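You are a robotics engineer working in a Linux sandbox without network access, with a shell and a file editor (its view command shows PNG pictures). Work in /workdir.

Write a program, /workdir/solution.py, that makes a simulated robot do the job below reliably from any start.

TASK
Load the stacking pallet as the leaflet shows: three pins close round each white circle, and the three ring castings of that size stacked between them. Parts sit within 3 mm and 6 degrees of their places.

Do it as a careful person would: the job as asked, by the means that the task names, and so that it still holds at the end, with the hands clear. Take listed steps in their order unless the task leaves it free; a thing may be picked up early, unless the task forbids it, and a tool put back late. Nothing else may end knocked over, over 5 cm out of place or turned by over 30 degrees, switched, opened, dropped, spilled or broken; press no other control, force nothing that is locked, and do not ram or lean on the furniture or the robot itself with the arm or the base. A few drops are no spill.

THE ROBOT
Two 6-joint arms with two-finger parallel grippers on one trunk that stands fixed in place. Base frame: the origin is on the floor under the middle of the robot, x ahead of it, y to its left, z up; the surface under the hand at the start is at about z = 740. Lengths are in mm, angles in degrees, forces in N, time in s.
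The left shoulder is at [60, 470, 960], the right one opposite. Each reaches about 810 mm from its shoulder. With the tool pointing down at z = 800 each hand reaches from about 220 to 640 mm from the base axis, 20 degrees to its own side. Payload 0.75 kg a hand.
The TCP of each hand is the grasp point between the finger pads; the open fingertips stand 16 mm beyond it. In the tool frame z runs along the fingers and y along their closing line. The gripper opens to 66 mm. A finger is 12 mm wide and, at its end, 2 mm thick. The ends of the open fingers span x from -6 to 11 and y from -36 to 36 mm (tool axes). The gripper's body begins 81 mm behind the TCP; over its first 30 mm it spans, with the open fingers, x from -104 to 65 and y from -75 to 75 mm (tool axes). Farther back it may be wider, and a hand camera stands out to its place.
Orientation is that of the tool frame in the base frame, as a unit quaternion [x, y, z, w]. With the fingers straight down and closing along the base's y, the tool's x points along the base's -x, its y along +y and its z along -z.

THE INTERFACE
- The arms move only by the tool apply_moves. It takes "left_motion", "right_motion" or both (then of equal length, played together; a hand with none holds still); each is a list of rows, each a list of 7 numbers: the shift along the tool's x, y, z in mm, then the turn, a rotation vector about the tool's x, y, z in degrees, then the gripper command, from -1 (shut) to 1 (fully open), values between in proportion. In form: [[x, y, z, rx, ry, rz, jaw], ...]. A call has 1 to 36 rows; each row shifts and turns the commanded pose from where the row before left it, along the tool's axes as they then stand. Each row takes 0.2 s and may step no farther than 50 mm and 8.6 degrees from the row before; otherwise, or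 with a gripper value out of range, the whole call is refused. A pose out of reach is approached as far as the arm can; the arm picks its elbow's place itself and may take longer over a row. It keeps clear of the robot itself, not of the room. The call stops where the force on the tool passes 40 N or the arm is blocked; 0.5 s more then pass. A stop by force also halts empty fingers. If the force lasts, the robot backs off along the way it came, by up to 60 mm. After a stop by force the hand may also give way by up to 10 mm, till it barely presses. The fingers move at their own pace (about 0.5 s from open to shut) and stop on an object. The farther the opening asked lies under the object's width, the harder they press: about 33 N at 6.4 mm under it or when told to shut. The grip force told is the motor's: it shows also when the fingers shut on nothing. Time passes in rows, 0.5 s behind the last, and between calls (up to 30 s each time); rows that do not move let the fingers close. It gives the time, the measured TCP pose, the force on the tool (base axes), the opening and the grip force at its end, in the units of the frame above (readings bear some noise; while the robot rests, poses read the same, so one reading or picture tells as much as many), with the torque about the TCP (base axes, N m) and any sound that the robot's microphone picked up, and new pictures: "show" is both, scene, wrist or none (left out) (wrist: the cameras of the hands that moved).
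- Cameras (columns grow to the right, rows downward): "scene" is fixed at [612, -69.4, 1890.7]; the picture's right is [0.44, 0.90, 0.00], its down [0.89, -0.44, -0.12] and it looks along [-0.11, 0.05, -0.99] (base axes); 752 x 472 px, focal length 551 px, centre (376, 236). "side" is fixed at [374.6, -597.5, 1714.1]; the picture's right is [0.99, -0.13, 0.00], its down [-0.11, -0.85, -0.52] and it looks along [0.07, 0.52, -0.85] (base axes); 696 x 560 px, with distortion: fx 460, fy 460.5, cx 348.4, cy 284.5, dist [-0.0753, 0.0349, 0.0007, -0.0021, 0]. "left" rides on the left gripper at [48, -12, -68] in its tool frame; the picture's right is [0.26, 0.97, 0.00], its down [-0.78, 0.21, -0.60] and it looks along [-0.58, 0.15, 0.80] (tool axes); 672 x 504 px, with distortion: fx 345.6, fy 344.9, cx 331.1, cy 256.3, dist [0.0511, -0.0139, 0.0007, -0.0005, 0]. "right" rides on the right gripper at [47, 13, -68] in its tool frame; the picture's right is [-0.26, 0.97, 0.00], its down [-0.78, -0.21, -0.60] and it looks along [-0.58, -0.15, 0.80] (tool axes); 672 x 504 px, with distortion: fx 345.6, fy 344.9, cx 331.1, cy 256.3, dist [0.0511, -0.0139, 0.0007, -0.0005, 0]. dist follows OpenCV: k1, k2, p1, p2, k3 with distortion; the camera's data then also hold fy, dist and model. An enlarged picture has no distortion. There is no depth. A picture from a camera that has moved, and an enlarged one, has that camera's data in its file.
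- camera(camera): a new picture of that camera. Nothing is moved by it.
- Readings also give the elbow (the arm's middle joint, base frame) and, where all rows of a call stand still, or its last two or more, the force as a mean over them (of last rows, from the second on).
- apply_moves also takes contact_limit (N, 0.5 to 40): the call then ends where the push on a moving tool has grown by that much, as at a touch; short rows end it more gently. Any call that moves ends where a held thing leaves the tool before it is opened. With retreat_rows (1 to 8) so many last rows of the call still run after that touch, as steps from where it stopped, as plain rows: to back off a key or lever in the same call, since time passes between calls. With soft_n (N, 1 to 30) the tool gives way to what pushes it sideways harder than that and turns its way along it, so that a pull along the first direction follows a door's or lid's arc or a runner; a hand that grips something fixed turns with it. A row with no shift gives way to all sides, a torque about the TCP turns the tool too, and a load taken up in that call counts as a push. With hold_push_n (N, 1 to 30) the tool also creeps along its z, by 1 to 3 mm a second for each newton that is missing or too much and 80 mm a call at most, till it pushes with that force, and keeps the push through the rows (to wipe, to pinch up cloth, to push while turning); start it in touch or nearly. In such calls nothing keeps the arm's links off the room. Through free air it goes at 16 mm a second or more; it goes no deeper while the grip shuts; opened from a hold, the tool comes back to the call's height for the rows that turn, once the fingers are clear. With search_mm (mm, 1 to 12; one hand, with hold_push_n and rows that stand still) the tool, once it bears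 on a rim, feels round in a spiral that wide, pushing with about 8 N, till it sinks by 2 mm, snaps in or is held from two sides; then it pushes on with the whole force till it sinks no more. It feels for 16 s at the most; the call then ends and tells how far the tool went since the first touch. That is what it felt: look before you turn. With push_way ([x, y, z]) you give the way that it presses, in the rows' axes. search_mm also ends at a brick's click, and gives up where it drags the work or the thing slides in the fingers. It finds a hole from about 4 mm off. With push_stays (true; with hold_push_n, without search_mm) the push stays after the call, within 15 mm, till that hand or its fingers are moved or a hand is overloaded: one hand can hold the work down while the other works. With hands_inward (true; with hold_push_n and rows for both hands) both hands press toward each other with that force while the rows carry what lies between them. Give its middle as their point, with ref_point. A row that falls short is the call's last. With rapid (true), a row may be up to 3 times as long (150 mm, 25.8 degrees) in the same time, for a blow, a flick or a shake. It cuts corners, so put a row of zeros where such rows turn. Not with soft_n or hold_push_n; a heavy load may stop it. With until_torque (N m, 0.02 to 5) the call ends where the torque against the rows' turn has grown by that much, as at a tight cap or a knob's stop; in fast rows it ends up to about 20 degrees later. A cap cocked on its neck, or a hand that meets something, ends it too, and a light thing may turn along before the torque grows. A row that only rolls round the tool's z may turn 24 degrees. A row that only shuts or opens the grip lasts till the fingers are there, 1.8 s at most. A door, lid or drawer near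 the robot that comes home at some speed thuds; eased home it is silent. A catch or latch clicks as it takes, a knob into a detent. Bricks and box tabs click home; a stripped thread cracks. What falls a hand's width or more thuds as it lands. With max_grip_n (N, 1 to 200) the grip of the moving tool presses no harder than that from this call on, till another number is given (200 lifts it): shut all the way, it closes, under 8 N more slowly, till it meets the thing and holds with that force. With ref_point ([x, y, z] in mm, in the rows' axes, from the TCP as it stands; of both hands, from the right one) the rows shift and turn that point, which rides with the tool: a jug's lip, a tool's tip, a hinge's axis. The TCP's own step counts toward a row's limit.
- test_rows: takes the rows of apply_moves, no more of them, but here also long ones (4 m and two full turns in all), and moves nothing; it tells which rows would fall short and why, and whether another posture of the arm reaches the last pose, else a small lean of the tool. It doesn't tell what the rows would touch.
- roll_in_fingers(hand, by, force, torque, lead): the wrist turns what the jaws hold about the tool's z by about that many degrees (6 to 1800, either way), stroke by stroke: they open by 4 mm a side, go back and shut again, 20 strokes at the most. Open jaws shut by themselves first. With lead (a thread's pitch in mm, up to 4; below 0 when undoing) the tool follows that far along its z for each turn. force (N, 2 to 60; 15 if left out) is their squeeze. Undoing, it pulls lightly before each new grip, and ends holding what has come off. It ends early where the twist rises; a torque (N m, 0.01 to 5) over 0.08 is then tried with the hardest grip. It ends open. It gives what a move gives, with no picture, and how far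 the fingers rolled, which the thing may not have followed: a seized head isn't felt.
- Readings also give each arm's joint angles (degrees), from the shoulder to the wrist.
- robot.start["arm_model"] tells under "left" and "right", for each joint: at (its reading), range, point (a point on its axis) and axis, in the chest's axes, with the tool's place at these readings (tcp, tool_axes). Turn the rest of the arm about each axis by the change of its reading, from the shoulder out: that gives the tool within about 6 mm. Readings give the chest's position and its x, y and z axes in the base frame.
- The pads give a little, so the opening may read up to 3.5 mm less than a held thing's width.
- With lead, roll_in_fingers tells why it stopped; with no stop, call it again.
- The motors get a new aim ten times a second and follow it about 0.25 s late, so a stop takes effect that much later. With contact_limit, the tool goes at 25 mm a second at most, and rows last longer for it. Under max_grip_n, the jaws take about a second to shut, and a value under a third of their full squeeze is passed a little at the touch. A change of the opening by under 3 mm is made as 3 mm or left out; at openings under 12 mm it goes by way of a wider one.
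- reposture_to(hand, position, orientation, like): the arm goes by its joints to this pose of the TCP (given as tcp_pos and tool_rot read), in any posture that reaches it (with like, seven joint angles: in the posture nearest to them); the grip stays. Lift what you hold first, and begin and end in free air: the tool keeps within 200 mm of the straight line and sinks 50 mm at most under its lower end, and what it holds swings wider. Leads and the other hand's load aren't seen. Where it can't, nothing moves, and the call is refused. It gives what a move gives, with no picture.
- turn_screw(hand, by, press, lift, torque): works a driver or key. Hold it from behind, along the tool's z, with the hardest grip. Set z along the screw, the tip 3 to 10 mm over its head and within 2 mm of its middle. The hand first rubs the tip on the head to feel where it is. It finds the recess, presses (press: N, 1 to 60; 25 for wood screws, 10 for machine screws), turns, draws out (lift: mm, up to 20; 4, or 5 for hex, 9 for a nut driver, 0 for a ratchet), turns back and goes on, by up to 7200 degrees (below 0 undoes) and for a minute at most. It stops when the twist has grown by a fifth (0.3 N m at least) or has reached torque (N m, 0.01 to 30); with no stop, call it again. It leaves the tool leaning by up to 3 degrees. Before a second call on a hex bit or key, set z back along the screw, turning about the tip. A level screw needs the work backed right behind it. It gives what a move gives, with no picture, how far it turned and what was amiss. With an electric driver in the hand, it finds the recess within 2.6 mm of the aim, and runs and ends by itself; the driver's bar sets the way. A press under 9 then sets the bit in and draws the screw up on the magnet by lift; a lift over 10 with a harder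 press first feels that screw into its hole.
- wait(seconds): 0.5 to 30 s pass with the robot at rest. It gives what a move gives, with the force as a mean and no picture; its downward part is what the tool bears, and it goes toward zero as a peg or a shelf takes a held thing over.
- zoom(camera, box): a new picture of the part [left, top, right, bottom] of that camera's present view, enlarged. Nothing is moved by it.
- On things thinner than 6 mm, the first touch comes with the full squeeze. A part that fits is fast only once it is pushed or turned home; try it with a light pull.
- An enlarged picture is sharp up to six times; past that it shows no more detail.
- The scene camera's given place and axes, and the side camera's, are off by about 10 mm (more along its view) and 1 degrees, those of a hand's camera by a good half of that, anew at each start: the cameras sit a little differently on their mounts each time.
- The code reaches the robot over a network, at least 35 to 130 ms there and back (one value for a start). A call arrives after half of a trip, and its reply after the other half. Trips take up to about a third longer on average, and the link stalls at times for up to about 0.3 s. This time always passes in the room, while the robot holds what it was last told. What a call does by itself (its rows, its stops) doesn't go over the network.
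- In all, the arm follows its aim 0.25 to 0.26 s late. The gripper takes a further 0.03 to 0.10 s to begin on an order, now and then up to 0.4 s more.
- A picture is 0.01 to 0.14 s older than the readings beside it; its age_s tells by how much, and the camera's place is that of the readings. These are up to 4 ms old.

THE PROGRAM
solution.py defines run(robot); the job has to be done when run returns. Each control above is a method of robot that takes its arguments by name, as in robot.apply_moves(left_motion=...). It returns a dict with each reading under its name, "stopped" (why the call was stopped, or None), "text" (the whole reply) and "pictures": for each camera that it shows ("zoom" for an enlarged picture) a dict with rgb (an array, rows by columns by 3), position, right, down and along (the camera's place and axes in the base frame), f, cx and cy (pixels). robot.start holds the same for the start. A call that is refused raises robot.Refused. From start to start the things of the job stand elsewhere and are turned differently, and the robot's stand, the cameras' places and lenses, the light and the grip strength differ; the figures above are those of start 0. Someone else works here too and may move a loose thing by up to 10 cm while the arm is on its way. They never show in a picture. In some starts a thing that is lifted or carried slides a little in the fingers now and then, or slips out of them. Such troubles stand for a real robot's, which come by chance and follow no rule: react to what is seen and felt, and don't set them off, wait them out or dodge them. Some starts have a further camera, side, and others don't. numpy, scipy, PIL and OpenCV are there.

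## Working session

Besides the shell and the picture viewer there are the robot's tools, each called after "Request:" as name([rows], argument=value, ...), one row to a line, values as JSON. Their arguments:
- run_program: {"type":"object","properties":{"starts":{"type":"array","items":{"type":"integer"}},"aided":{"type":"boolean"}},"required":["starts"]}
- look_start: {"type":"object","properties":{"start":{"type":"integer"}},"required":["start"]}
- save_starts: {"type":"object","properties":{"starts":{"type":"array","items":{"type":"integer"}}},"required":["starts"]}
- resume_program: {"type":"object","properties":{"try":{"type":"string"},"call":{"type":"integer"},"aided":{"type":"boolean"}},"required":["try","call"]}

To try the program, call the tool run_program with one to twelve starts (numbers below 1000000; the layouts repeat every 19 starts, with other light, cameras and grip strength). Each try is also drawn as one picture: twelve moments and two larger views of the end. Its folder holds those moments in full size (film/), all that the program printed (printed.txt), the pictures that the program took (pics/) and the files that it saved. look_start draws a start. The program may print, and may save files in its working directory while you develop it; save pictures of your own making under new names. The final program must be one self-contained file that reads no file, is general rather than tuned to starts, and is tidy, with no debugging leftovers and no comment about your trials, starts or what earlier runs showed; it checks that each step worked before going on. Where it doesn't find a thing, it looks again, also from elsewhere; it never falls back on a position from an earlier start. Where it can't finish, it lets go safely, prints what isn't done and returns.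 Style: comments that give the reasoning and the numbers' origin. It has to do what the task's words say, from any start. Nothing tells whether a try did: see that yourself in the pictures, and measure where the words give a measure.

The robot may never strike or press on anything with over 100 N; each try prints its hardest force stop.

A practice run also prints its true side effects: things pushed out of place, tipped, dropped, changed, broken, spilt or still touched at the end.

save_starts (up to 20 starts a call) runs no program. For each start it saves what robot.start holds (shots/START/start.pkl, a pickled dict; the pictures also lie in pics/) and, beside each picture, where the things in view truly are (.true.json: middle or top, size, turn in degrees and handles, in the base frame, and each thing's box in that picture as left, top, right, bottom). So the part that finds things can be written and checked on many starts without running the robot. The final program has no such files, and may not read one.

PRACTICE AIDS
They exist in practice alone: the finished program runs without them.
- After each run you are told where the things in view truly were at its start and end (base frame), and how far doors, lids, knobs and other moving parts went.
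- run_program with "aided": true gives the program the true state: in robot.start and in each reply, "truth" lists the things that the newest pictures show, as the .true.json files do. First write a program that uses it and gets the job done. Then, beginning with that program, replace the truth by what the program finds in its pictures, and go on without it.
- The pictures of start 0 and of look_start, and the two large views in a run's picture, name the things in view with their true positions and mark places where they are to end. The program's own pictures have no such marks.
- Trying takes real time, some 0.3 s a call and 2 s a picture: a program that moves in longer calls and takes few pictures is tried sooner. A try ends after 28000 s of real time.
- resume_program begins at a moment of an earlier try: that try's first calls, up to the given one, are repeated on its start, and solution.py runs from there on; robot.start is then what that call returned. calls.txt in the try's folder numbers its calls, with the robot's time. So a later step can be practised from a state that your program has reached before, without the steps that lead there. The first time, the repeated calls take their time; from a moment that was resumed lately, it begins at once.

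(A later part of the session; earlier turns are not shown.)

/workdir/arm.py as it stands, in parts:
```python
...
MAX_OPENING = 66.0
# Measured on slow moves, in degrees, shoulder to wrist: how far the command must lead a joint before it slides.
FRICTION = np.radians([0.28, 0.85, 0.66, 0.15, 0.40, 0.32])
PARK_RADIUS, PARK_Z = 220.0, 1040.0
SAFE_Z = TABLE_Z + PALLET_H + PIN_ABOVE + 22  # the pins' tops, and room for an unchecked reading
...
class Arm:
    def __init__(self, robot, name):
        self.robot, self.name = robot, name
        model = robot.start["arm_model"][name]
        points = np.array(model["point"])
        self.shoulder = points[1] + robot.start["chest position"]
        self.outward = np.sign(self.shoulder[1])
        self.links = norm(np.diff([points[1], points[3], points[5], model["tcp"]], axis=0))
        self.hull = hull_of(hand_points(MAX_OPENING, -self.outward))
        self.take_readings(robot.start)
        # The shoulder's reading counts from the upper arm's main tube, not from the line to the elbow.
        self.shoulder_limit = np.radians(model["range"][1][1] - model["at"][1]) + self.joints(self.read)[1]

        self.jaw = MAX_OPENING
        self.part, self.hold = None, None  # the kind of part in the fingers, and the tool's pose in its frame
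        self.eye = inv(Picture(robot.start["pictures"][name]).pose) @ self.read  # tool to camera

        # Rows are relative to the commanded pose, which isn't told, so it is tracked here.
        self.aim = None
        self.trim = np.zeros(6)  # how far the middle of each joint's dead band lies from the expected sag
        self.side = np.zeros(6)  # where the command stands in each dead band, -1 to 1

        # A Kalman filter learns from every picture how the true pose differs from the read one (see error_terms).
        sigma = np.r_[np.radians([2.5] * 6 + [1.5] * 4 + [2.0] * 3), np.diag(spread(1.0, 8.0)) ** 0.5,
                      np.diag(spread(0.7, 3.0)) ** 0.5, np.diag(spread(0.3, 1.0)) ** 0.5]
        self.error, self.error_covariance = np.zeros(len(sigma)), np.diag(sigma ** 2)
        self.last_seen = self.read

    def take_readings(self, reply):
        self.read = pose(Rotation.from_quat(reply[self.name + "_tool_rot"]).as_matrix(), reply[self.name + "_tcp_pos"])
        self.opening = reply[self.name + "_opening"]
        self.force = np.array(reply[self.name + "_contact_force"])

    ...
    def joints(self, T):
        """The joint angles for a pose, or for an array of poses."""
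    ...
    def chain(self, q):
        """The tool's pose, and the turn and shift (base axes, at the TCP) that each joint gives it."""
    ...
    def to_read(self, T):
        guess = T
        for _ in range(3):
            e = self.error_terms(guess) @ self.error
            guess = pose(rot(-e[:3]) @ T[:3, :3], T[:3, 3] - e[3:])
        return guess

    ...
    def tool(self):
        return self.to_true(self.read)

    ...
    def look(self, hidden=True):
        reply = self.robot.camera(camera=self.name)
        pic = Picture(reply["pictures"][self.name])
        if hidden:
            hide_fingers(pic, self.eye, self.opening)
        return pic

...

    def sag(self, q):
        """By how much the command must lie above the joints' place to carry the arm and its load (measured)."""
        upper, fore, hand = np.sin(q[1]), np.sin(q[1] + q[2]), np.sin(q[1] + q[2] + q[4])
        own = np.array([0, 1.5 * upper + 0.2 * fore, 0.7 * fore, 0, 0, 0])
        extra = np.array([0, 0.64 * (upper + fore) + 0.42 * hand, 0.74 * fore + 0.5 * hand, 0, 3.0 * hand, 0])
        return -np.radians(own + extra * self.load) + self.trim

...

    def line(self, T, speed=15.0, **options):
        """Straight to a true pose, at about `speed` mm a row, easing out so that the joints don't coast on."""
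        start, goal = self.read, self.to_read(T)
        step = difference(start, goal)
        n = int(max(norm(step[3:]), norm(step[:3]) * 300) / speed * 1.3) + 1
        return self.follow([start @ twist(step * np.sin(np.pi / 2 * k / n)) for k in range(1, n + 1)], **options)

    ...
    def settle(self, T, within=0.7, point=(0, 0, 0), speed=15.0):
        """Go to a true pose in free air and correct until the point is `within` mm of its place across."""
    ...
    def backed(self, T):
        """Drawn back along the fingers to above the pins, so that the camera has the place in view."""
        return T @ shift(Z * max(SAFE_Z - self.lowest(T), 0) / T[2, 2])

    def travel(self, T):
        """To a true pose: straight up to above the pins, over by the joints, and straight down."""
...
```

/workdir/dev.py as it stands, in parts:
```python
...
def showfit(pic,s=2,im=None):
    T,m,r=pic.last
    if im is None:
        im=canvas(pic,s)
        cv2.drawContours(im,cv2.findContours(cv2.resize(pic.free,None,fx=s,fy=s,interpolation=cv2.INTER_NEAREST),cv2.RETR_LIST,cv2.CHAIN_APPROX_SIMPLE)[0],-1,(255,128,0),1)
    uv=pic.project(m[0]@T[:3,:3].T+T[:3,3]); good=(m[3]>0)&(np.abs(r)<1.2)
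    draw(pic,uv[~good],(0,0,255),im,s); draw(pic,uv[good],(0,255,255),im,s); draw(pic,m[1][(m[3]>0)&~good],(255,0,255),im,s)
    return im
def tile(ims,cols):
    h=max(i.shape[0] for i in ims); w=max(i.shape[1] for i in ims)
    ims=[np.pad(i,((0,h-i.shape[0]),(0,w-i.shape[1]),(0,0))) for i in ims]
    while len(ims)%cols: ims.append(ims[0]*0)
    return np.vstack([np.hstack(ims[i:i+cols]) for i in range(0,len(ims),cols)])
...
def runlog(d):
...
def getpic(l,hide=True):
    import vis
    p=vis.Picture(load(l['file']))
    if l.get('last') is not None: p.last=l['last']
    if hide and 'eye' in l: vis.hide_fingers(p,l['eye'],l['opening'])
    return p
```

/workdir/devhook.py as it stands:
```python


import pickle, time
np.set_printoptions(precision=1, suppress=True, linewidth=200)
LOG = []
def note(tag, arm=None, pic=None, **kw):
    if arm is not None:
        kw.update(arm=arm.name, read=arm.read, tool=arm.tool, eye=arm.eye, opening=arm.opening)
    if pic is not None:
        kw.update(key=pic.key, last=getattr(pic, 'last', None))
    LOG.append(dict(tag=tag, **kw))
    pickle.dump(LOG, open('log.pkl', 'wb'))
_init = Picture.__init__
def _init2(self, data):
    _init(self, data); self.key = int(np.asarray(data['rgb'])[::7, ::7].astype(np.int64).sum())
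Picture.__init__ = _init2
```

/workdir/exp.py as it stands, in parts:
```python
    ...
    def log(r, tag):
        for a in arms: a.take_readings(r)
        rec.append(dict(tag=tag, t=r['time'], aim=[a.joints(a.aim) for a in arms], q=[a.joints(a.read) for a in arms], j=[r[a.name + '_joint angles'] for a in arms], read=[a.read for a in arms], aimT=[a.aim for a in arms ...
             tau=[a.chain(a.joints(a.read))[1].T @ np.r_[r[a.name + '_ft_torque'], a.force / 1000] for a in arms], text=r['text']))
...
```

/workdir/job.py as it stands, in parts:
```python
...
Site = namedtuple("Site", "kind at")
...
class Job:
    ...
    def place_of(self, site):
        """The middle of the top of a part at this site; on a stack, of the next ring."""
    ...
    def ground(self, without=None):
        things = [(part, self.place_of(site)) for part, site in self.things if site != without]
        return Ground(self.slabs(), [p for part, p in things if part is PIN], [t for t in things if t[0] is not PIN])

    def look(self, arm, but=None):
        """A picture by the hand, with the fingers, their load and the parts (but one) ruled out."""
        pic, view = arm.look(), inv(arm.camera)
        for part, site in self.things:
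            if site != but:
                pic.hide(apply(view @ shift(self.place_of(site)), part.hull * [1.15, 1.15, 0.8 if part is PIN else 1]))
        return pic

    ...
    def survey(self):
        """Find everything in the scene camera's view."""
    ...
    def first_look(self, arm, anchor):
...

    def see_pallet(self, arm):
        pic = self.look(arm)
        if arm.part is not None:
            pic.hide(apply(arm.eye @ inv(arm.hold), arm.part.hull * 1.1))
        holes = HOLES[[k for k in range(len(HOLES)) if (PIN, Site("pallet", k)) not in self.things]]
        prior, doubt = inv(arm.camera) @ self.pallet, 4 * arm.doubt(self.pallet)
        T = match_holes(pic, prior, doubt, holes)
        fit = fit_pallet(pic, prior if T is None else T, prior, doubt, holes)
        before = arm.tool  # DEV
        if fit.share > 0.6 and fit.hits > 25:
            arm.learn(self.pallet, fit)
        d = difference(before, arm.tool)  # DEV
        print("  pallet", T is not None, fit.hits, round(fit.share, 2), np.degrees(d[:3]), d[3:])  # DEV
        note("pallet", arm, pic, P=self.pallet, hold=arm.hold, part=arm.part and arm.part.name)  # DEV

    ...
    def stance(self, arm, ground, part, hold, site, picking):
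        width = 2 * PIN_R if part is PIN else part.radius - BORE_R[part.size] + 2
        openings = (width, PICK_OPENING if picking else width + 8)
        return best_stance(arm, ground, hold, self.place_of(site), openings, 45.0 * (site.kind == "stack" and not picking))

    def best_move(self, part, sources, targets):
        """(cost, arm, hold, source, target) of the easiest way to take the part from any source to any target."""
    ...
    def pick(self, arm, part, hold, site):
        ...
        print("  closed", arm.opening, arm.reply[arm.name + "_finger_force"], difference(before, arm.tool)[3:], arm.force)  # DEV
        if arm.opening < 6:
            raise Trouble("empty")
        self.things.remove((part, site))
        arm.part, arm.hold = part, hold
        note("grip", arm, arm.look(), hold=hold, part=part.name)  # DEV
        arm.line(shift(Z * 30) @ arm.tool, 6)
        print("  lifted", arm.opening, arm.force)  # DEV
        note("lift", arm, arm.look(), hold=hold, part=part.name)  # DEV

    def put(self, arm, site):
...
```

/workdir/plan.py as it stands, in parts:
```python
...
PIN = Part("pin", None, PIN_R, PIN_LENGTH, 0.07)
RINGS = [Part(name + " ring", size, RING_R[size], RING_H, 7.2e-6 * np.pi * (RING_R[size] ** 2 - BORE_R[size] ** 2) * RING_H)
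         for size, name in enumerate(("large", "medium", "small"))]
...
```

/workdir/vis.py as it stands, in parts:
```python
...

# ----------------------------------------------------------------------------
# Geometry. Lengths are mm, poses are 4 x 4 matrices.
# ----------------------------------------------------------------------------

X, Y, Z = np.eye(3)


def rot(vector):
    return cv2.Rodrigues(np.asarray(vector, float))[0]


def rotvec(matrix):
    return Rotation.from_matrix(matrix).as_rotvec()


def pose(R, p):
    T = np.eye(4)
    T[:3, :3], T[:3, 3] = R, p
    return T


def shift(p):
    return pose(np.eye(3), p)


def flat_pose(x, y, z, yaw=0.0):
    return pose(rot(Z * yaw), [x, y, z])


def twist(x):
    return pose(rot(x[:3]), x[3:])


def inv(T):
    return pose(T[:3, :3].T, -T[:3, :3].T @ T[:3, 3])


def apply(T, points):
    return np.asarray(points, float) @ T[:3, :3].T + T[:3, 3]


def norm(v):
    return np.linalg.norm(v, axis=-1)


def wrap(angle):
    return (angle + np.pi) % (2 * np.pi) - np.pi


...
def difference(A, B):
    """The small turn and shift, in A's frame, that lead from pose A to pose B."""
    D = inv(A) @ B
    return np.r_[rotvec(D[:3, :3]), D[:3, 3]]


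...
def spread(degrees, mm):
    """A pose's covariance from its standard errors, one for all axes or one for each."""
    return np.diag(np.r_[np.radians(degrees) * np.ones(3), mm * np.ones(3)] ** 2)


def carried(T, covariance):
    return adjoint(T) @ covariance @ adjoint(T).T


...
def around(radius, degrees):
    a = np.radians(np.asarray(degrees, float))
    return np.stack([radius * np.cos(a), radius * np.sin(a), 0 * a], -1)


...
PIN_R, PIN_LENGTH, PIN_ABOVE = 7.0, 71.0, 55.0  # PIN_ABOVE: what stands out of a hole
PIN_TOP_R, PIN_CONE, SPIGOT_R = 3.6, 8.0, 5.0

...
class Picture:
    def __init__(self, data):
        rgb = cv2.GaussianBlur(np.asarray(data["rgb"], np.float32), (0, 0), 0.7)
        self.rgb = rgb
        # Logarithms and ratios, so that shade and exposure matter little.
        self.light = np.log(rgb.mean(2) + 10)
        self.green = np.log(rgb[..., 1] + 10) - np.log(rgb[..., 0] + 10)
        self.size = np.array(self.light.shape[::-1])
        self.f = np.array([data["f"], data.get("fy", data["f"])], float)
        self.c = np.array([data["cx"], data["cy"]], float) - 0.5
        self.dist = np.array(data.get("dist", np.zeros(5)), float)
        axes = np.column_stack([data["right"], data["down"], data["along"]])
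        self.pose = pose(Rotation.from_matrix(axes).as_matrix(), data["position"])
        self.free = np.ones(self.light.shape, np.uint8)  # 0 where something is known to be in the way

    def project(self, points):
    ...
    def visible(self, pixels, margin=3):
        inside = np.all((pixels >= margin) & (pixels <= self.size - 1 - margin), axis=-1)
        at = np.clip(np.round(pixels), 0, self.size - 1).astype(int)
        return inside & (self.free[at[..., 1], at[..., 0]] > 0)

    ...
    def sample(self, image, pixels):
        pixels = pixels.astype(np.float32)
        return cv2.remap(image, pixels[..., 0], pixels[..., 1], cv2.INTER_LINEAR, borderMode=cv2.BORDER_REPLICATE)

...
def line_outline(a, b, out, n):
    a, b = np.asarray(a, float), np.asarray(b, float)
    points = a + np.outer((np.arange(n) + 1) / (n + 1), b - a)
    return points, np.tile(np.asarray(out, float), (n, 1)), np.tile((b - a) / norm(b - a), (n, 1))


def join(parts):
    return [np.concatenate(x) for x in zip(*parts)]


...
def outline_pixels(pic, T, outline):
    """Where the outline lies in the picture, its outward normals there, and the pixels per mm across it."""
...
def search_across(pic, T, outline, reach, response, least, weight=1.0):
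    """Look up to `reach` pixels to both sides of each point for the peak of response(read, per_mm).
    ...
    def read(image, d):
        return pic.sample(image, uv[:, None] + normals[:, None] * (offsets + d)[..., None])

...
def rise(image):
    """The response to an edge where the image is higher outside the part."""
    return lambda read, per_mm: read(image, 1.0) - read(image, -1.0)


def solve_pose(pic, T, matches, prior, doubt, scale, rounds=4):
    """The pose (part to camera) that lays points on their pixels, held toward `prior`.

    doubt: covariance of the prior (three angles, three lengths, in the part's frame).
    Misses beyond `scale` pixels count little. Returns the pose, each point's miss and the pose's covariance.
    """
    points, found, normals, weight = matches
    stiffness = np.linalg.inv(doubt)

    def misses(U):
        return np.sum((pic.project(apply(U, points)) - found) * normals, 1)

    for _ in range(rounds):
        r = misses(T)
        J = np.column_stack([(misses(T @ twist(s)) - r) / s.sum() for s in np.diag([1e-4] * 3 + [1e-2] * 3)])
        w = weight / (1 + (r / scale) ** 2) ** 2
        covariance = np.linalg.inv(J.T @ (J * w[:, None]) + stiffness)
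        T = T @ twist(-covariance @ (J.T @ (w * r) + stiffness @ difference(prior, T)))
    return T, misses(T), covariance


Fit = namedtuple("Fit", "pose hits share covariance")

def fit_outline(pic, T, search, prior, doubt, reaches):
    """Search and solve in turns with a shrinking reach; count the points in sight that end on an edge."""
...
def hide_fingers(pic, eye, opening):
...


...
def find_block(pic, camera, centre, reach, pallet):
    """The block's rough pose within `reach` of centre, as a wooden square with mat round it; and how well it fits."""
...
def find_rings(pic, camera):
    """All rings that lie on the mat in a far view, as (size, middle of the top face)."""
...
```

View /workdir/v/a.png

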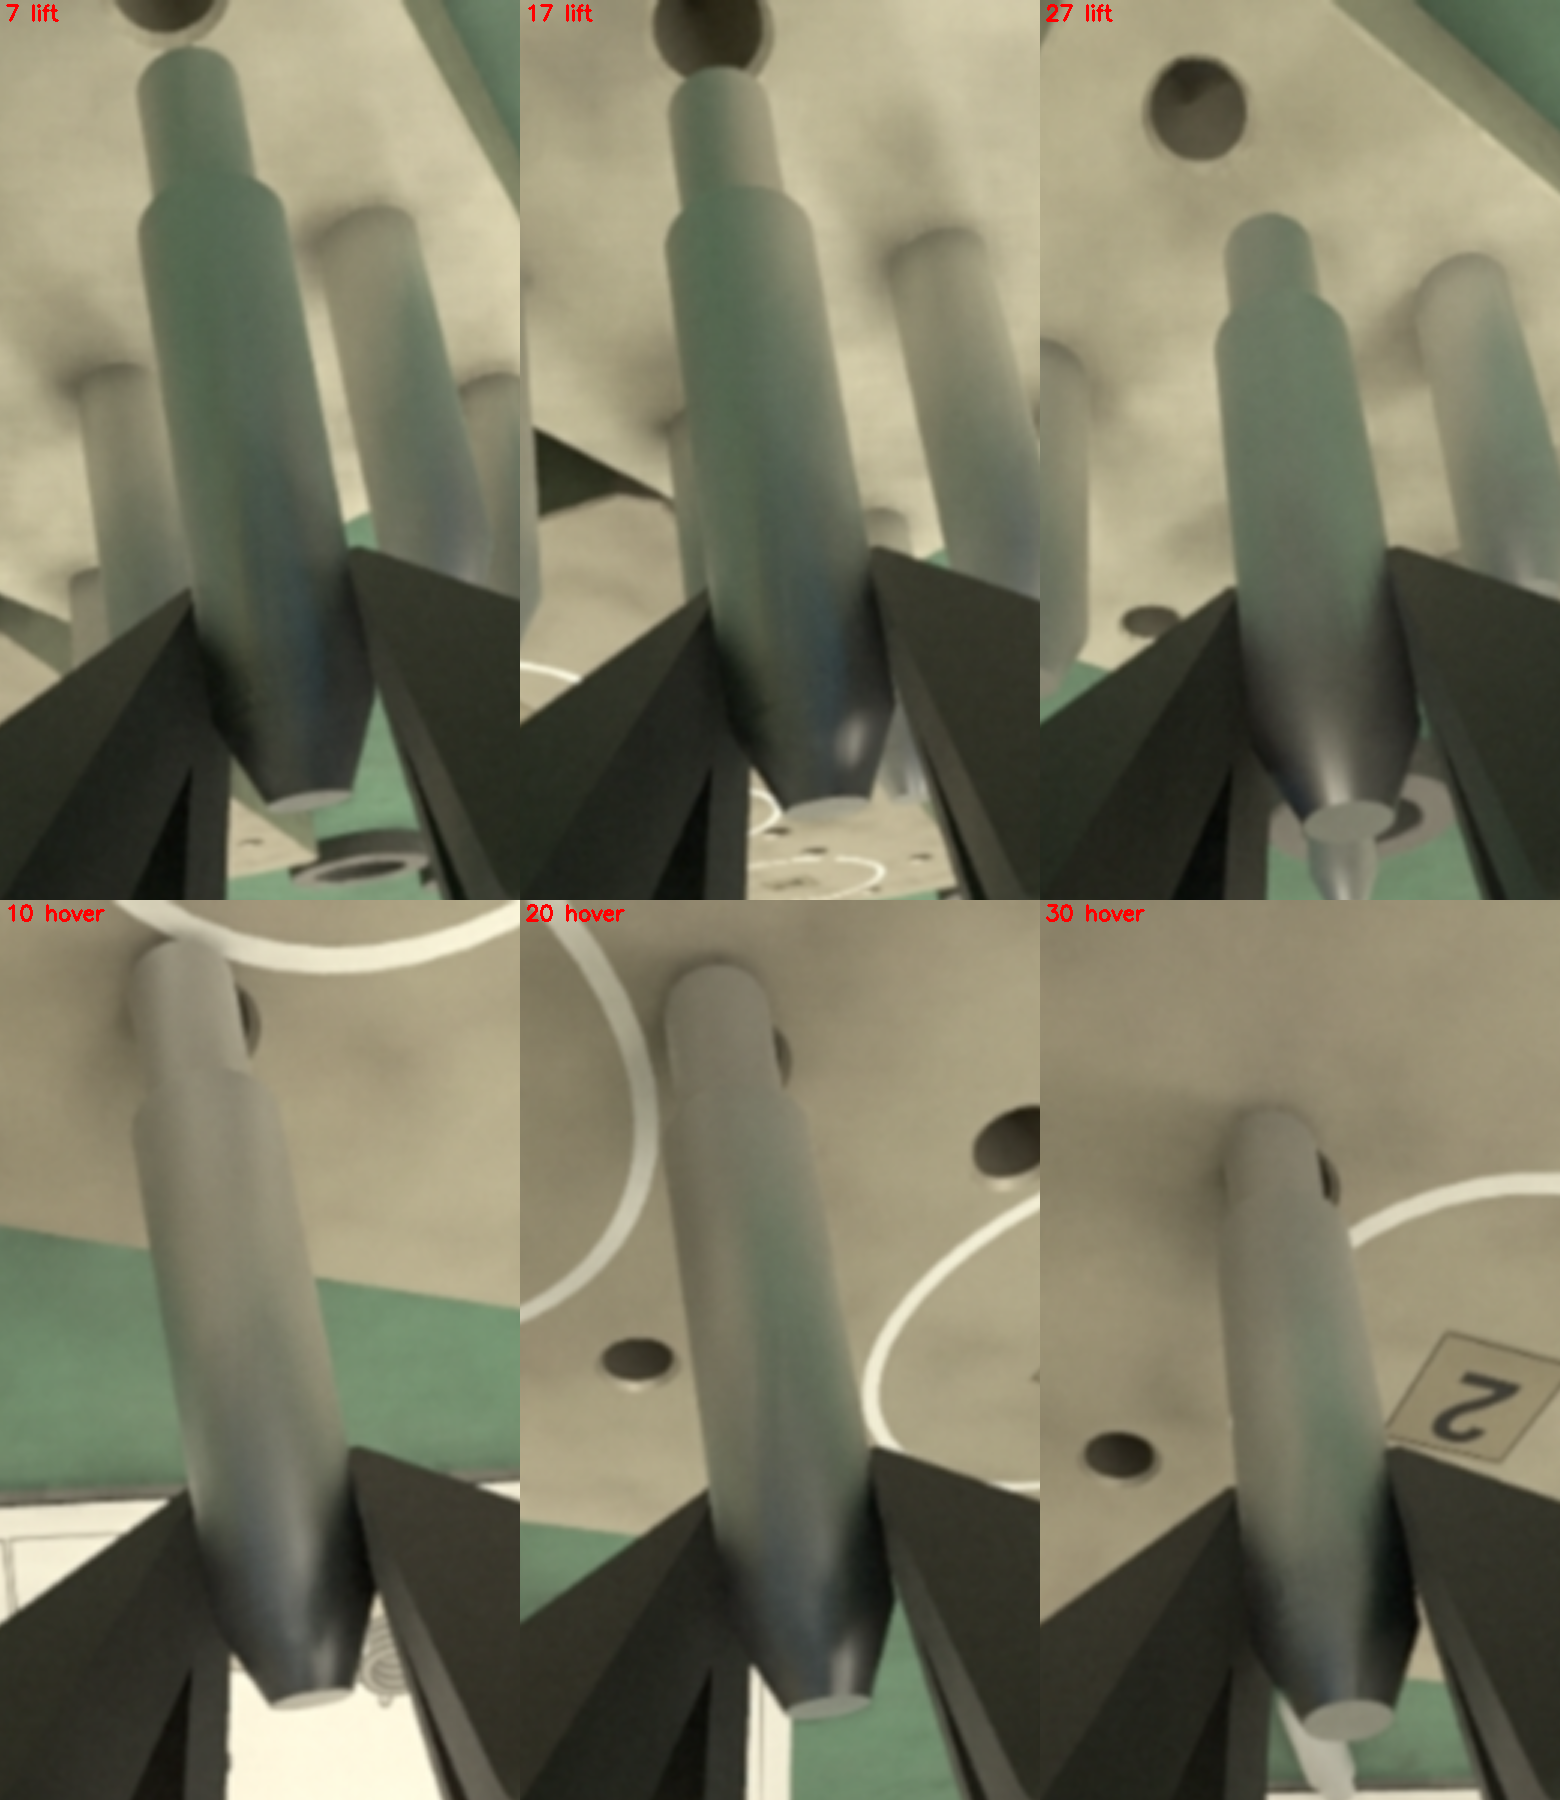

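```bash
cd /workdir; python3 - <<'EOF'
s=open('vis.py').read()
s=s.replace('''        self.green = np.log(rgb[..., 1] + 10) - np.log(rgb[..., 0] + 10)
''','''        self.green = np.log(rgb[..., 1] + 10) - np.log(rgb[..., 0] + 10)
        self.blue = np.log(rgb[..., 2] + 10) - self.light
''')
s=s.replace('''def solve_pose(pic''','''def any_edge(pic):
    """The response to an edge of either sign, in brightness or in colour."""
    def response(read, per_mm):
        steps = [weight * rise(image)(read, per_mm) for image, weight in ((pic.light, 1), (pic.green, 1.5), (pic.blue, 1.5))]
        return np.sqrt(np.sum(np.square(steps), 0))
    return response


def solve_pose(pic''')
s+='''

# ----------------------------------------------------------------------------
# Pins
# ----------------------------------------------------------------------------

def pin_outline(eye_point, spigot=True):
    """A pin's silhouette as seen from this point of its frame; without the spigot if that is in a hole."""
    bearing, distance = np.degrees(np.arctan2(eye_point[1], eye_point[0])), norm(eye_point[:2])
    stretches = [(0, PIN_TOP_R, -PIN_CONE, PIN_R, 5), (-PIN_CONE, PIN_R, -PIN_ABOVE, PIN_R, 20)]
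    rims = [(0, PIN_TOP_R, Z, (-1) ** (eye_point[2] > 0), np.arange(-60, 61, 20)),
            (-PIN_ABOVE, PIN_R, -Z, (-1) ** (eye_point[2] < -PIN_ABOVE), np.array([-80, -65, -50, 50, 65, 80]))]
    if spigot:
        stretches.append((-PIN_ABOVE - 3, SPIGOT_R, -PIN_LENGTH, SPIGOT_R, 6))
        rims.append((-PIN_LENGTH, SPIGOT_R, -Z, (-1) ** (eye_point[2] < -PIN_LENGTH), np.arange(-60, 61, 15)))
    parts = []
    for z0, r0, z1, r1, n in stretches:
        cosine = (r0 + (r1 - r0) * (eye_point[2] - z0) / (z1 - z0)) / distance
        if abs(cosine) < 1:
            for out in around(1, bearing + np.degrees(np.arccos(cosine)) * np.array([1, -1])):
                parts.append(line_outline(out * r0 + Z * z0, out * r1 + Z * z1, out, n))
    for z, radius, _, near, degrees in rims:
        degrees = bearing + degrees + 180 * (near < 0)
        parts.append((around(radius, degrees) + Z * z, around(1, degrees), around(1, degrees + 90)))
    return join(parts)


def fit_pin(pic, T, prior, doubt, reaches, spigot=True):
    """Refine a pin's pose (to camera). It mirrors what is round it, so its edges may be of any sign."""
    def search(T, reach):
        return search_across(pic, T, pin_outline(inv(T)[:3, 3], spigot), reach, any_edge(pic), 0.025)

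    return fit_outline(pic, T, search, prior, doubt, reaches)
'''
open('vis.py','w').write(s)
EOF
cat > t4.py <<'EOF'
from dev import *
import vis
from vis import *
L=runlog('runs/008_start0')
ims=[]
for pre,ii in ((5,(7,8,9,10,11)),(15,(17,18,19,20,21)),(25,(27,28,29,30,31))):
    hold=inv(shift(L[pre]['place']))@L[pre+1]['tool']; hold=L[pre]['hold']@inv(L[pre]['hold'])@hold
    T0=L[pre]['eye']@inv(hold)
    for i in ii:
        l=L[i]; pic=getpic(l,False); hide_fingers(pic,l['eye'],l['opening'])
        fit=fit_pin(pic,T0,T0,spread(2,2.5),(14,7,4,2.5) if i==ii[0] else (4,2.5))
        d=difference(T0,fit.pose)
        if i==ii[0]: T0=fit.pose
        e=inv(l['eye'])@fit.pose
        print(i,l['tag'],fit.hits,round(fit.share,2),np.degrees(d[:3]),d[3:],'in tool: top',e[:3,3],'end',apply(e,[0,0,-71]),np.sqrt(np.diag(fit.covariance))[3:])
        if i in (ii[0],ii[3]):
            im=showfit(pic,3); ims.append(im[:900,720:1240].copy())
cv2.imwrite('v/a.png',tile(ims[::2]+ims[1::2],3))
EOF
python3 t4.py
```

```text
7 lift 32 0.48 [-2.   -2.11  0.01] [-5.05 -4.01  5.87] in tool: top [-2.4  11.49 -9.02] end [41.17 10.43 47.03] [0.17 1.15 0.74]
8 pallet 17 0.28 [-0.3  -0.16 -0.  ] [-0.23 -1.48  0.33] in tool: top [ -1.42  11.6  -10.2 ] end [42.42 10.3  45.63] [0.24 1.26 0.56]
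9 pallet 18 0.27 [ 0.42 -0.07  0.  ] [ 0.09  0.29 -0.53] in tool: top [-2.31 11.42 -8.42] end [40.84 10.31 47.95] [0.22 1.25 0.6 ]
10 hover 25 0.41 [-0.79 -0.63 -0.  ] [-0.54 -0.43 -0.32] in tool: top [-1.82 11.99 -9.06] end [42.45 10.05 46.42] [0.26 1.39 0.66]
11 in 12 0.18 [0.22 0.96 0.  ] [0.73 0.17 0.02] in tool: top [-2.61 10.78 -8.9 ] end [40.83 10.92 47.26] [0.29 1.39 0.72]
17 lift 26 0.36 [-0.48  1.38 -0.  ] [ 0.65 -2.82  1.5 ] in tool: top [ 0.35  4.71 -5.74] end [40.    8.78 53.02] [0.34 1.11 0.33]
18 pallet 15 0.2 [0.44 0.63 0.  ] [ 0.51  0.08 -0.49] in tool: top [ 0.52  4.25 -5.22] end [39.77  9.15 53.74] [0.35 1.23 0.37]
19 pallet 15 0.21 [-0.01 -0.92 -0.  ] [-0.33 -0.32 -0.16] in tool: top [ 0.73  5.01 -5.82] end [40.3   7.95 53.06] [0.5  1.67 0.51]
20 hover 17 0.23 [ 0.18  1.04 -0.  ] [ 0.58 -0.42 -0.33] in tool: top [ 0.85  4.11 -5.63] end [40.4   9.47 53.09] [0.65 1.73 0.51]
21 in 12 0.16 [ 0.38 -0.65  0.  ] [ 0.12  0.36 -0.37] in tool: top [ 0.25  4.67 -5.22] end [39.44  7.99 53.89] [0.51 1.74 0.54]
27 lift 63 0.97 [-0.83 -0.39  0.  ] [ 0.55 -0.02 -0.8 ] in tool: top [-2.88  0.04 -5.09] end [25.29 -0.67 60.08] [0.79 0.37 0.38]
28 pallet 58 0.89 [ 0.13  0.03 -0.  ] [ 0.04 -0.11 -0.32] in tool: top [-2.81 -0.05 -4.77] end [25.44 -0.62 60.37] [0.81 0.38 0.4 ]
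29 pallet 57 0.88 [0.4  0.29 0.  ] [ 0.08 -0.18 -0.19] in tool: top [-2.93 -0.11 -4.87] end [25.69 -0.45 60.11] [0.82 0.38 0.39]
30 hover 55 0.85 [ 0.41  0.32 -0.  ] [ 0.25 -0.29 -0.29] in tool: top [-3.06 -0.17 -4.7 ] end [25.6  -0.51 60.26] [0.92 0.42 0.43]
31 in 41 0.62 [0.85 1.12 0.  ] [-0.7   0.06  0.59] in tool: top [-2.49 -0.09 -5.9 ] end [27.18 -0.19 58.6 ] [1.04 0.48 0.45]
```

View /workdir/v/a.png

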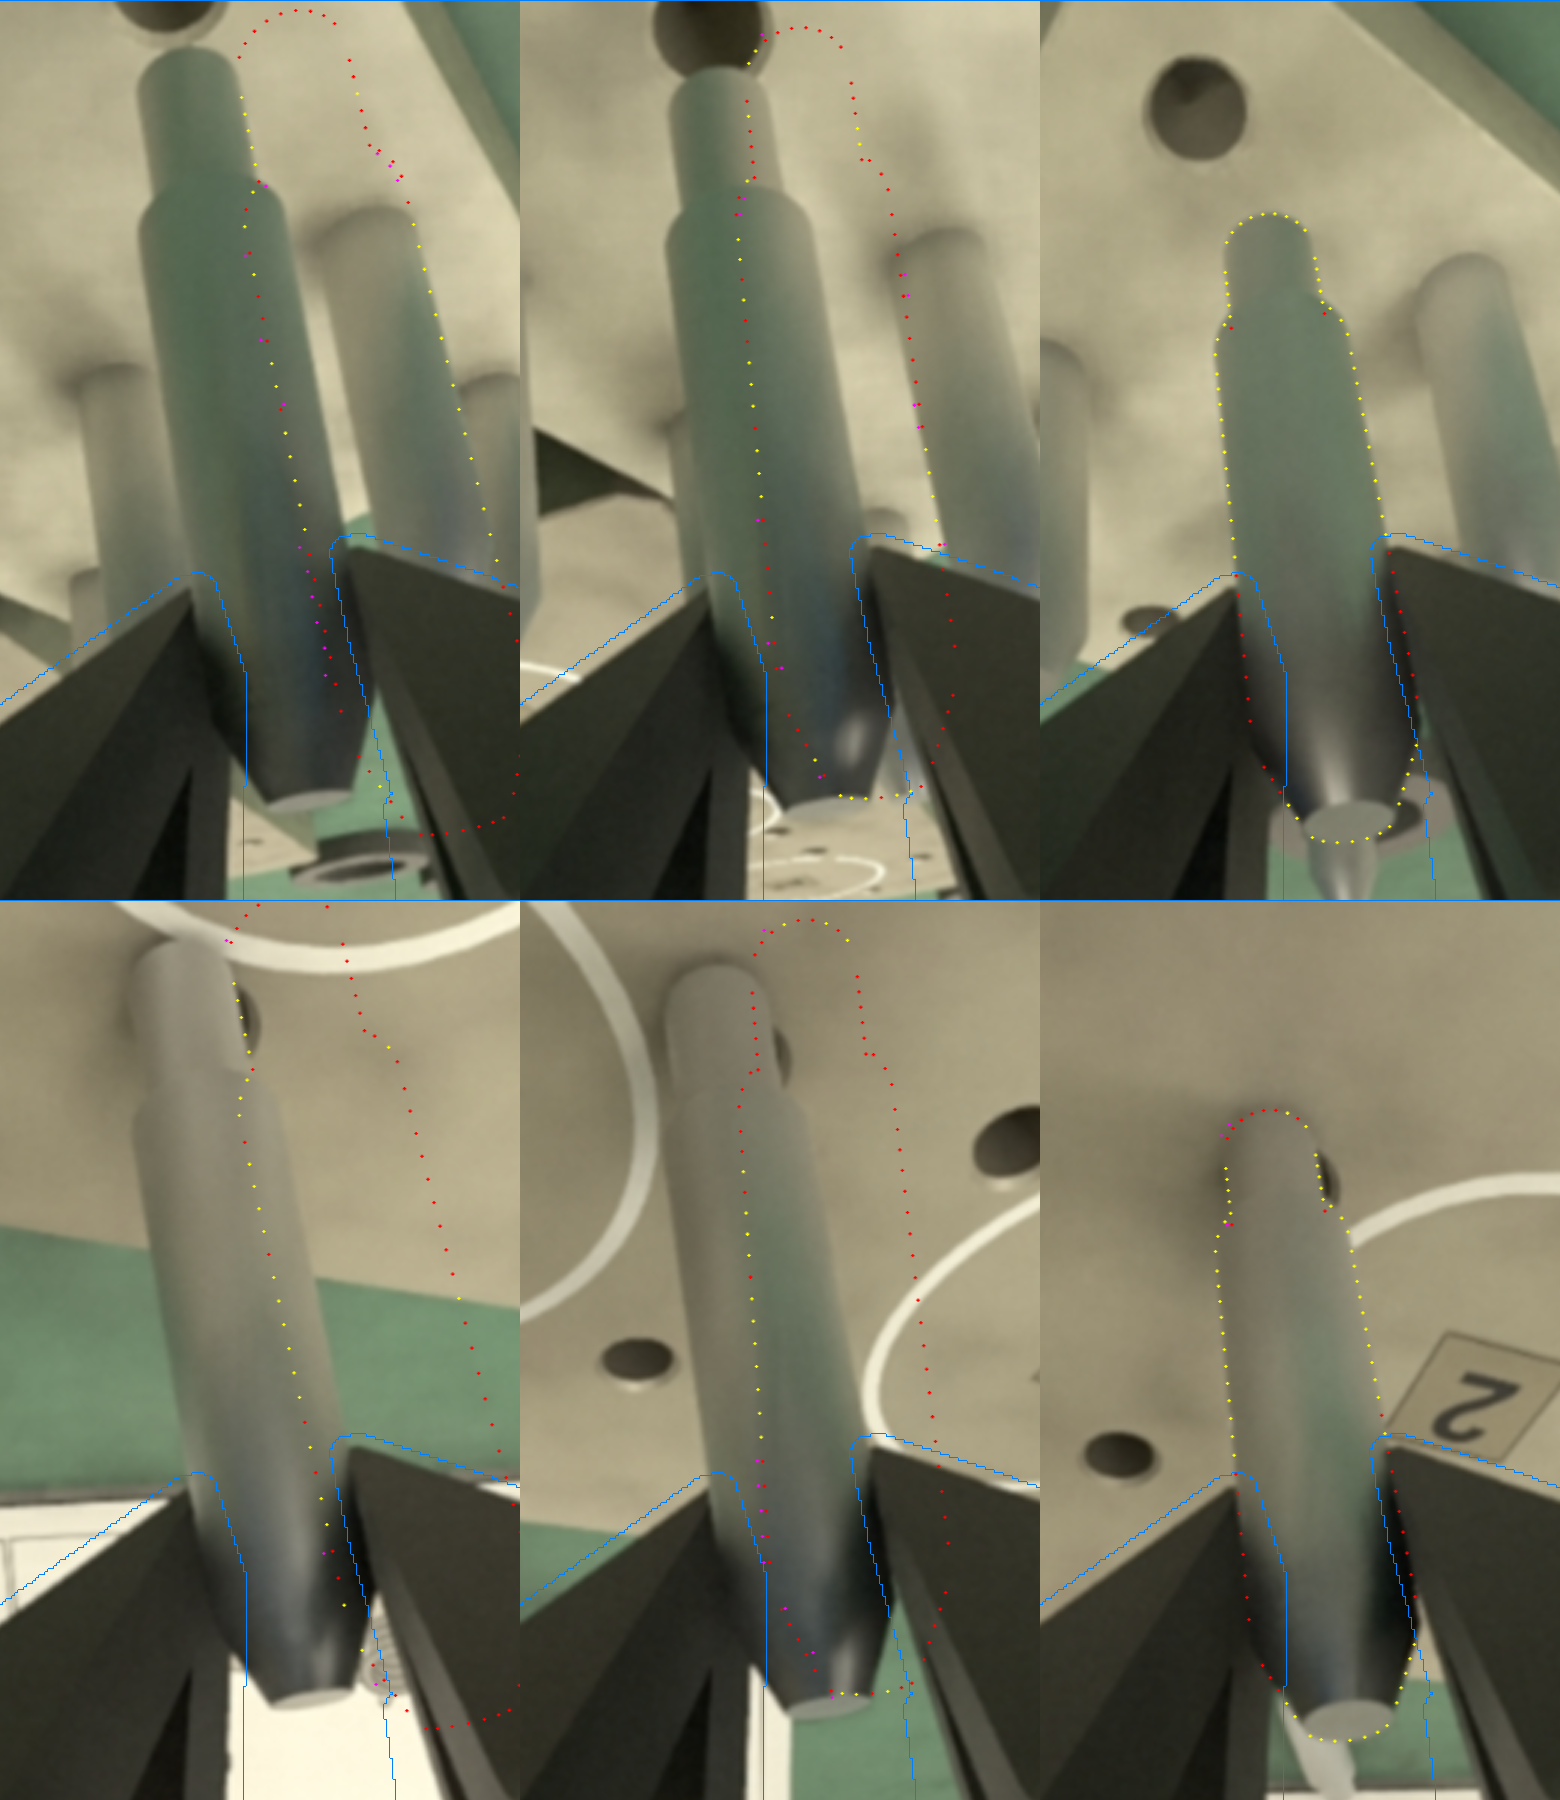

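```bash
cd /workdir; python3 - <<'EOF'
s=open('vis.py').read()
s=s.replace('''Fit = namedtuple(''','''def likeliest(pic, T, outline, moves, response, full):
    """Of the poses T @ move, the one that lays most of the outline on edges; `full` is a clear edge's response."""
    normals, per_mm = outline_pixels(pic, T, outline)[1:]
    poses = T @ moves
    uv = pic.project(outline[0] @ poses[:, :3, :3].transpose(0, 2, 1) + poses[:, None, :3, 3])
    values = response(lambda image, d: pic.sample(image, uv + 2 * d * normals), per_mm)
    return poses[np.argmax(np.sum(np.clip(values, 0, full) * pic.visible(uv), 1))]


Fit = namedtuple(''')
s+='''

GRIP_POINT = np.array([4.0, 0.0, 11.0])  # the middle of the pads (tool frame)
# How a pin may have shifted between the pads: it turns about the closing line and slides both ways.
PIN_SLIPS = np.array([shift([x, 0, z - 20]) @ pose(rot(Y * np.radians(turn)), 0) @ shift(Z * 20)
                      for x in np.arange(-6, 6.1, 2) for z in np.arange(-16, 9, 1.0) for turn in np.arange(-12, 12.1, 3)])


def find_held_pin(pic, eye, hold, search):
    """The pose (to camera) of the pin in the fingers, which keep it in their middle plane."""
    held = inv(hold)
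    axis = held[:3, 2] * [1, 0, 1] / norm(held[::2, 2])
    prior = eye @ pose(np.column_stack([np.cross(Y, axis), Y, axis]), held[:3, 3] * [1, 0, 1])
    T = prior
    if search:
        T = likeliest(pic, prior, pin_outline(inv(prior)[:3, 3]), PIN_SLIPS, any_edge(pic), 0.15)
    doubt = carried(shift(-Z * 20), spread(np.array([1.5, 4, 0.1]), np.array([3, 0.5, 5])))
    return fit_pin(pic, T, prior, doubt, (7, 4, 2.5))
'''
open('vis.py','w').write(s)
EOF
cat > t4.py <<'EOF'
from dev import *
import vis
from vis import *
L=runlog('runs/008_start0')
ims=[]; data=[]
for pre,ii in ((5,(7,8,9,10,11)),(15,(17,18,19,20,21)),(25,(27,28,29,30,31))):
    hold=L[pre]['hold']
    for i in ii:
        l=L[i]; pic=getpic(l,False); hide_fingers(pic,l['eye'],l['opening']+4)
        t=time.time(); fit=find_held_pin(pic,l['eye'],hold,True); t=time.time()-t
        e=inv(l['eye'])@fit.pose
        print(i,l['tag'],fit.hits,round(fit.share,2),'in tool: top',e[:3,3],'end',apply(e,[0,0,-71]),np.sqrt(np.diag(fit.covariance))[3:],'%.2f'%t)
        data.append((pic,fit.pose,l['eye']))
        if i in (ii[0],ii[3]):
            im=showfit(pic,3); ims.append(im[:900,720:1240].copy())
cv2.imwrite('v/a.png',tile(ims[::2]+ims[1::2],3))
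def cost():
    c=0
    for pic,T,eye in data[::5]+data[1::5]:
        fit_pin(pic,T,T,spread(3,3),(3,3,3)); _,m,r=pic.last; c+=np.sum(np.where(m[3]>0,r**2/(1+r**2),1)*pic.visible(m[1]))
    return c
for name,vals in (('PIN_TOP_R',np.arange(3,4.1,.2)),('PIN_CONE',np.arange(6,10.1,.5)),('SPIGOT_R',np.arange(4.4,5.3,.15)),('PIN_ABOVE',np.arange(53.5,57,.5)),('PIN_R',np.arange(6.7,7.3,.1))):
    cs=[]
    for v in vals: setattr(vis,name,v); cs.append(cost())
    setattr(vis,name,vals[np.argmin(cs)]); print(name,vals[np.argmin(cs)],np.array(cs))
EOF
python3 t4.py
```

```text
7 lift 70 0.9 in tool: top [-3.95 -0.12 -0.05] end [40.97  0.03 54.93] [0.88 0.12 0.23] 0.02
8 pallet 70 0.9 in tool: top [-3.22 -0.01 -0.73] end [41.14 -0.13 54.7 ] [0.84 0.12 0.21] 0.02
9 pallet 62 0.79 in tool: top [-3.26 -0.03 -0.83] end [41.35 -0.05 54.4 ] [0.93 0.14 0.21] 0.02
10 hover 67 0.86 in tool: top [-3.1   0.09 -1.05] end [41.67 -0.41 54.06] [0.85 0.13 0.2 ] 0.03
11 in 66 0.94 in tool: top [-4.46  0.17 -0.95] end [47.12 -0.53 47.85] [1.32 0.16 0.1 ] 0.03
17 lift 70 0.9 in tool: top [-2.69 -0.24 -2.39] end [39.18  0.56 54.94] [0.82 0.13 0.25] 0.03
18 pallet 70 0.9 in tool: top [-3.23 -0.26 -2.41] end [39.29  0.43 54.45] [0.83 0.13 0.22] 0.03
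19 pallet 68 0.87 in tool: top [-3.53 -0.28 -2.07] end [39.41  0.29 54.46] [0.86 0.13 0.22] 0.03
20 hover 64 0.82 in tool: top [-3.33 -0.22 -2.07] end [39.36  0.21 54.66] [0.87 0.13 0.24] 0.03
21 in 53 0.69 in tool: top [-3.65 -0.23 -2.39] end [39.95  0.21 53.64] [1.23 0.17 0.22] 0.02
27 lift 72 0.94 in tool: top [-2.95  0.06 -5.  ] end [25.29 -0.69 60.14] [0.78 0.12 0.34] 0.02
28 pallet 66 0.86 in tool: top [-2.78 -0.06 -4.63] end [25.45 -0.63 60.52] [0.8  0.13 0.35] 0.02
29 pallet 66 0.86 in tool: top [-3.06 -0.12 -4.72] end [25.68 -0.46 60.2 ] [0.82 0.13 0.36] 0.03
30 hover 64 0.83 in tool: top [-3.97 -0.33 -3.8 ] end [26.5  -0.34 60.33] [0.9  0.14 0.36] 0.03
31 in 52 0.68 in tool: top [-3.57 -0.23 -4.84] end [28.49 -0.07 58.51] [1.17 0.16 0.41] 0.02
PIN_TOP_R 3.8000000000000007 [98.1  90.95 88.52 88.44 84.75 89.51]
PIN_CONE 8.0 [ 98.39  97.62  91.97  91.93  84.75  87.24  91.44  99.25 103.26]
SPIGOT_R 5.000000000000002 [134.02 122.64 105.13  90.73  84.75  97.33]
PIN_ABOVE 55.5 [112.35 107.02  97.58  84.75  83.95  94.36 101.98]
PIN_R 6.999999999999999 [109.67  99.63  91.55  83.95  86.88  96.02]
```

```bash
cd /workdir; python3 - <<'EOF'
s=open('vis.py').read()
s=s.replace("PIN_TOP_R, PIN_CONE, SPIGOT_R = 3.6,","PIN_TOP_R, PIN_CONE, SPIGOT_R = 3.85,")
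open('vis.py','w').write(s)
s=open('arm.py').read()
s=s.replace('''# Measured on slow moves, in degrees, shoulder to wrist: how far the command must lead a joint before it slides.
FRICTION = np.radians([0.28, 0.85, 0.66, 0.15, 0.40, 0.32])
''','')
a=s.index("    def sag(self, q):"); b=s.index("    def line(self")
s=s[:a]+'''    def lead(self, q):
        """By how much the command must differ from the joints' place, for weight and for friction (measured).

        The friction is taken at three quarters of its size: falling short is soon mended, overshooting swings on.
        """
        upper, fore, hand = np.sin(q[1]), np.sin(q[1] + q[2]), np.sin(q[1] + q[2] + q[4])
        own = np.array([0, 0.5 + 1.1 * upper, 0.55 * fore, 0, 0, 0])
        extra = np.array([0, 0.64 * (upper + fore) + 0.42 * hand, 0.74 * fore + 0.5 * hand, 0, 3.0 * hand, 0])
        friction = np.array([0.22, 0.33 + 0.33 * abs(upper), 0.27, 0.08, 0.0, 0.1])
        return np.radians(friction * self.side - own - extra * self.load) + self.trim

    def send(self, rows, **options):
        """Play rows; False if the call was cut short."""
        command = 2 * self.jaw / MAX_OPENING - 1
        for k in range(0, len(rows), 36):
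            motion = [[*map(float, row), command] for row in rows[k:k + 36]]
            reply = self.robot.apply_moves(**{self.name + "_motion": motion}, **options)
            self.take_readings(reply)
            self.reply = reply  # DEV
            if reply["stopped"] or "short" in reply["text"]:
                print("CUT", self.name, reply["stopped"], [l for l in reply["text"].split("\\n") if "short" in l])  # DEV
                return False
        return True

    def reposture(self, T):
        """Go to a read pose by an absolute command, after which the commanded pose is known."""
        q = self.joints(T)
        self.trim = np.zeros(6)
        aim = self.chain(q + self.lead(q))[0]
        reply = self.robot.reposture_to(hand=self.name, position=aim[:3, 3].tolist(),
                                        orientation=Rotation.from_matrix(aim[:3, :3]).as_quat().tolist())
        self.take_readings(reply)
        self.aim = aim
        self.retrim()

    def retrim(self):
        q = self.joints(self.read)
        self.trim = self.trim + wrap(self.joints(self.aim) - q) - self.lead(q)

    def follow(self, path, free=True, rest=1):
        """Lead the tool through these read poses, one a row. Returns False if the move was cut short.

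        free: nothing is touched at the end, so what is missing there belongs to the next move's lead.
        """
        before = self.joints(self.read)
        rows = []
        for T in path:
            q = self.joints(T)
            self.side = np.clip(self.side + wrap(q - before) / np.radians(0.15), -1, 1)
            before, aim = q, self.chain(q + self.lead(q))[0]
            whole = difference(self.aim, aim)
            for left in range(int(max(norm(whole[3:]) / 49, np.degrees(norm(whole[:3])) / 8.3)) + 1, 0, -1):
                # Tiny rows drift; in whole tenths the robot plays exactly what is tracked here.
                step = difference(self.aim, aim) / left
                rows.append(np.round(np.r_[step[3:], np.degrees(step[:3])], 1))
                self.aim = self.aim @ pose(rot(np.radians(rows[-1][3:])), rows[-1][:3])
        whole = self.send(rows + [np.zeros(6)] * rest)
        if not whole:
            # After a stop the command is set back to about where the tool is.
            q = self.joints(self.read)
            self.aim = self.chain(q + self.lead(q))[0]
        elif free:
            self.retrim()
        return whole

'''+s[b:]
s=s.replace("self.trim = np.zeros(6)  # how far the middle of each joint's dead band lies from the expected sag","self.trim = np.zeros(6)  # what each joint's lead turned out to need beyond the expected")
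s=s.replace("self.side = np.zeros(6)  # where the command stands in each dead band, -1 to 1","self.side = np.zeros(6)  # which way each joint last moved, -1 to 1")
open('arm.py','w').write(s)
s=open('job.py').read()
s=s.replace('''        note("lift", arm, arm.look(), hold=hold, part=part.name)  # DEV
''','''        self.see_held(arm, arm.look(), True)
''')
s=s.replace('''    def see_pallet(self, arm):
        pic = self.look(arm)
        if arm.part is not None:
''','''    def see_held(self, arm, pic, search):
        if arm.part is PIN:
            fit = find_held_pin(pic, arm.eye, arm.hold, search)
            d = difference(arm.eye @ inv(arm.hold), fit.pose)  # DEV
            print("  held", fit.hits, round(fit.share, 2), np.degrees(d[:3]), d[3:])  # DEV
            if fit.share > 0.6:
                arm.hold = inv(fit.pose) @ arm.eye
        note("held", arm, pic, hold=arm.hold, part=arm.part.name)  # DEV

    def see_pallet(self, arm):
        if arm.part is not None:
            pic = arm.look()
            self.see_held(arm, pic, True)
        pic = self.look(arm, pic=pic if arm.part else None)
        if arm.part is not None:
''')
s=s.replace("def look(self, arm, but=None):","def look(self, arm, but=None, pic=None):").replace("pic, view = arm.look(), inv(arm.camera)","pic, view = pic or arm.look(), inv(arm.camera)")
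open('job.py','w').write(s)
EOF
cat > exp.py <<'EOF'
def run(robot):
    job = Job(robot)
    for arm in job.arms:
        arm.reposture(arm.read)
    scene = job.survey()
    job.first_look(job.arms[1], True)
    camera = job.pallet @ inv(job.scene_view)
    job.block = find_block(scene, camera, [450, 0], 450, job.pallet)[0]
    job.things = [(PIN, Site("block", k)) for k in range(9)] + [(RINGS[s], Site("mat", tuple(p[:2]))) for s, p in find_rings(scene, camera)]
    job.arms = job.arms[1:]
    site = Site('pallet', 5 if job.pallet[1, 3] > -30 else 3)
    _, arm, hold, source, _ = job.best_move(PIN, [Site('block', k) for k in range(9)], [site])
    job.pick(arm, PIN, hold, source)
    st = job.stance(arm, job.ground(), PIN, arm.hold, site, False)
    hole = job.place_of(site) - Z * PIN_ABOVE
    H = flat_pose(*hole, st.heading)
    goal = lambda off, up, tip=0: H @ shift([*off, up]) @ pose(rot(-Y * np.radians(tip)), 0) @ shift(Z * PIN_LENGTH) @ arm.hold
    end = lambda: apply(inv(H) @ arm.tool @ inv(arm.hold), [0, 0, -PIN_LENGTH])
    point = lambda: apply(inv(arm.hold), [0, 0, -PIN_LENGTH])
    arm.travel(arm.backed(goal((0, 0), 0))); job.see_pallet(arm)
    arm.travel(goal((0, 0), 10)); job.see_pallet(arm)
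    offs = [(2.5, 0), (0, 2.5), (-2.5, 0), (0, -2.5)]
    for method, off in [('plain', (0, 0))] * 6 + [('tilt', o) for o in offs] + [('search', o) for o in offs]:
        print('==', method, off)
        if method == 'plain':
            arm.settle(goal(off, 4), 0.9, point(), 4)
            arm.line(goal(off, -7), 3, free=False); print('  at', end(), arm.force)
        elif method == 'tilt':
            o = (off[0] + 2.5, off[1])
            arm.settle(goal(o, 5, 14), 1.2, point(), 8)
            arm.line(goal(o, -5, 14), 3, free=False); print('  at', end(), arm.force)
            path = [goal((o[0] - 1.5 * k, o[1]), -6, 14) for k in range(1, 5)] + [goal((o[0] - 6 + 3.5 * k / 8, o[1]), -6 - k / 4, 14 - 14 * k / 8) for k in range(1, 9)]
            arm.follow([arm.to_read(T) for T in path[:4]], free=False); print('  slid', end(), arm.force)
            arm.follow([arm.to_read(T) for T in path[4:]], free=False); print('  upright', end(), arm.force)
        else:
            arm.settle(goal(off, 3), 0.9, point(), 4)
            t = arm.reply['time']
            arm.send([np.zeros(6)] * 3, hold_push_n=4, search_mm=5, push_way=(arm.tool[:3, :3].T @ -Z).tolist())
            print('  at', end(), arm.force, arm.reply['time'] - t, [l for l in arm.reply['text'].split('\n') if not l.startswith(('left', 'right_', 'chest', 'time', 'right j'))])
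            q = arm.joints(arm.read); arm.aim = arm.chain(q + arm.lead(q))[0]
        if end()[2] < -2.5 and method != 'search':
            arm.line(goal(end()[:2] / 2, -18), 4, free=False); print('  down', end(), arm.force)
        arm.line(shift(Z * (14 - end()[2])) @ arm.tool, 5)
        if method == 'search': arm.line(shift(Z * (14 - end()[2])) @ arm.tool, 5); arm.reposture(arm.read)
        job.see_pallet(arm)
EOF
cat vis.py arm.py plan.py job.py devhook.py exp.py > solution.py
```

```text
(no output)
```

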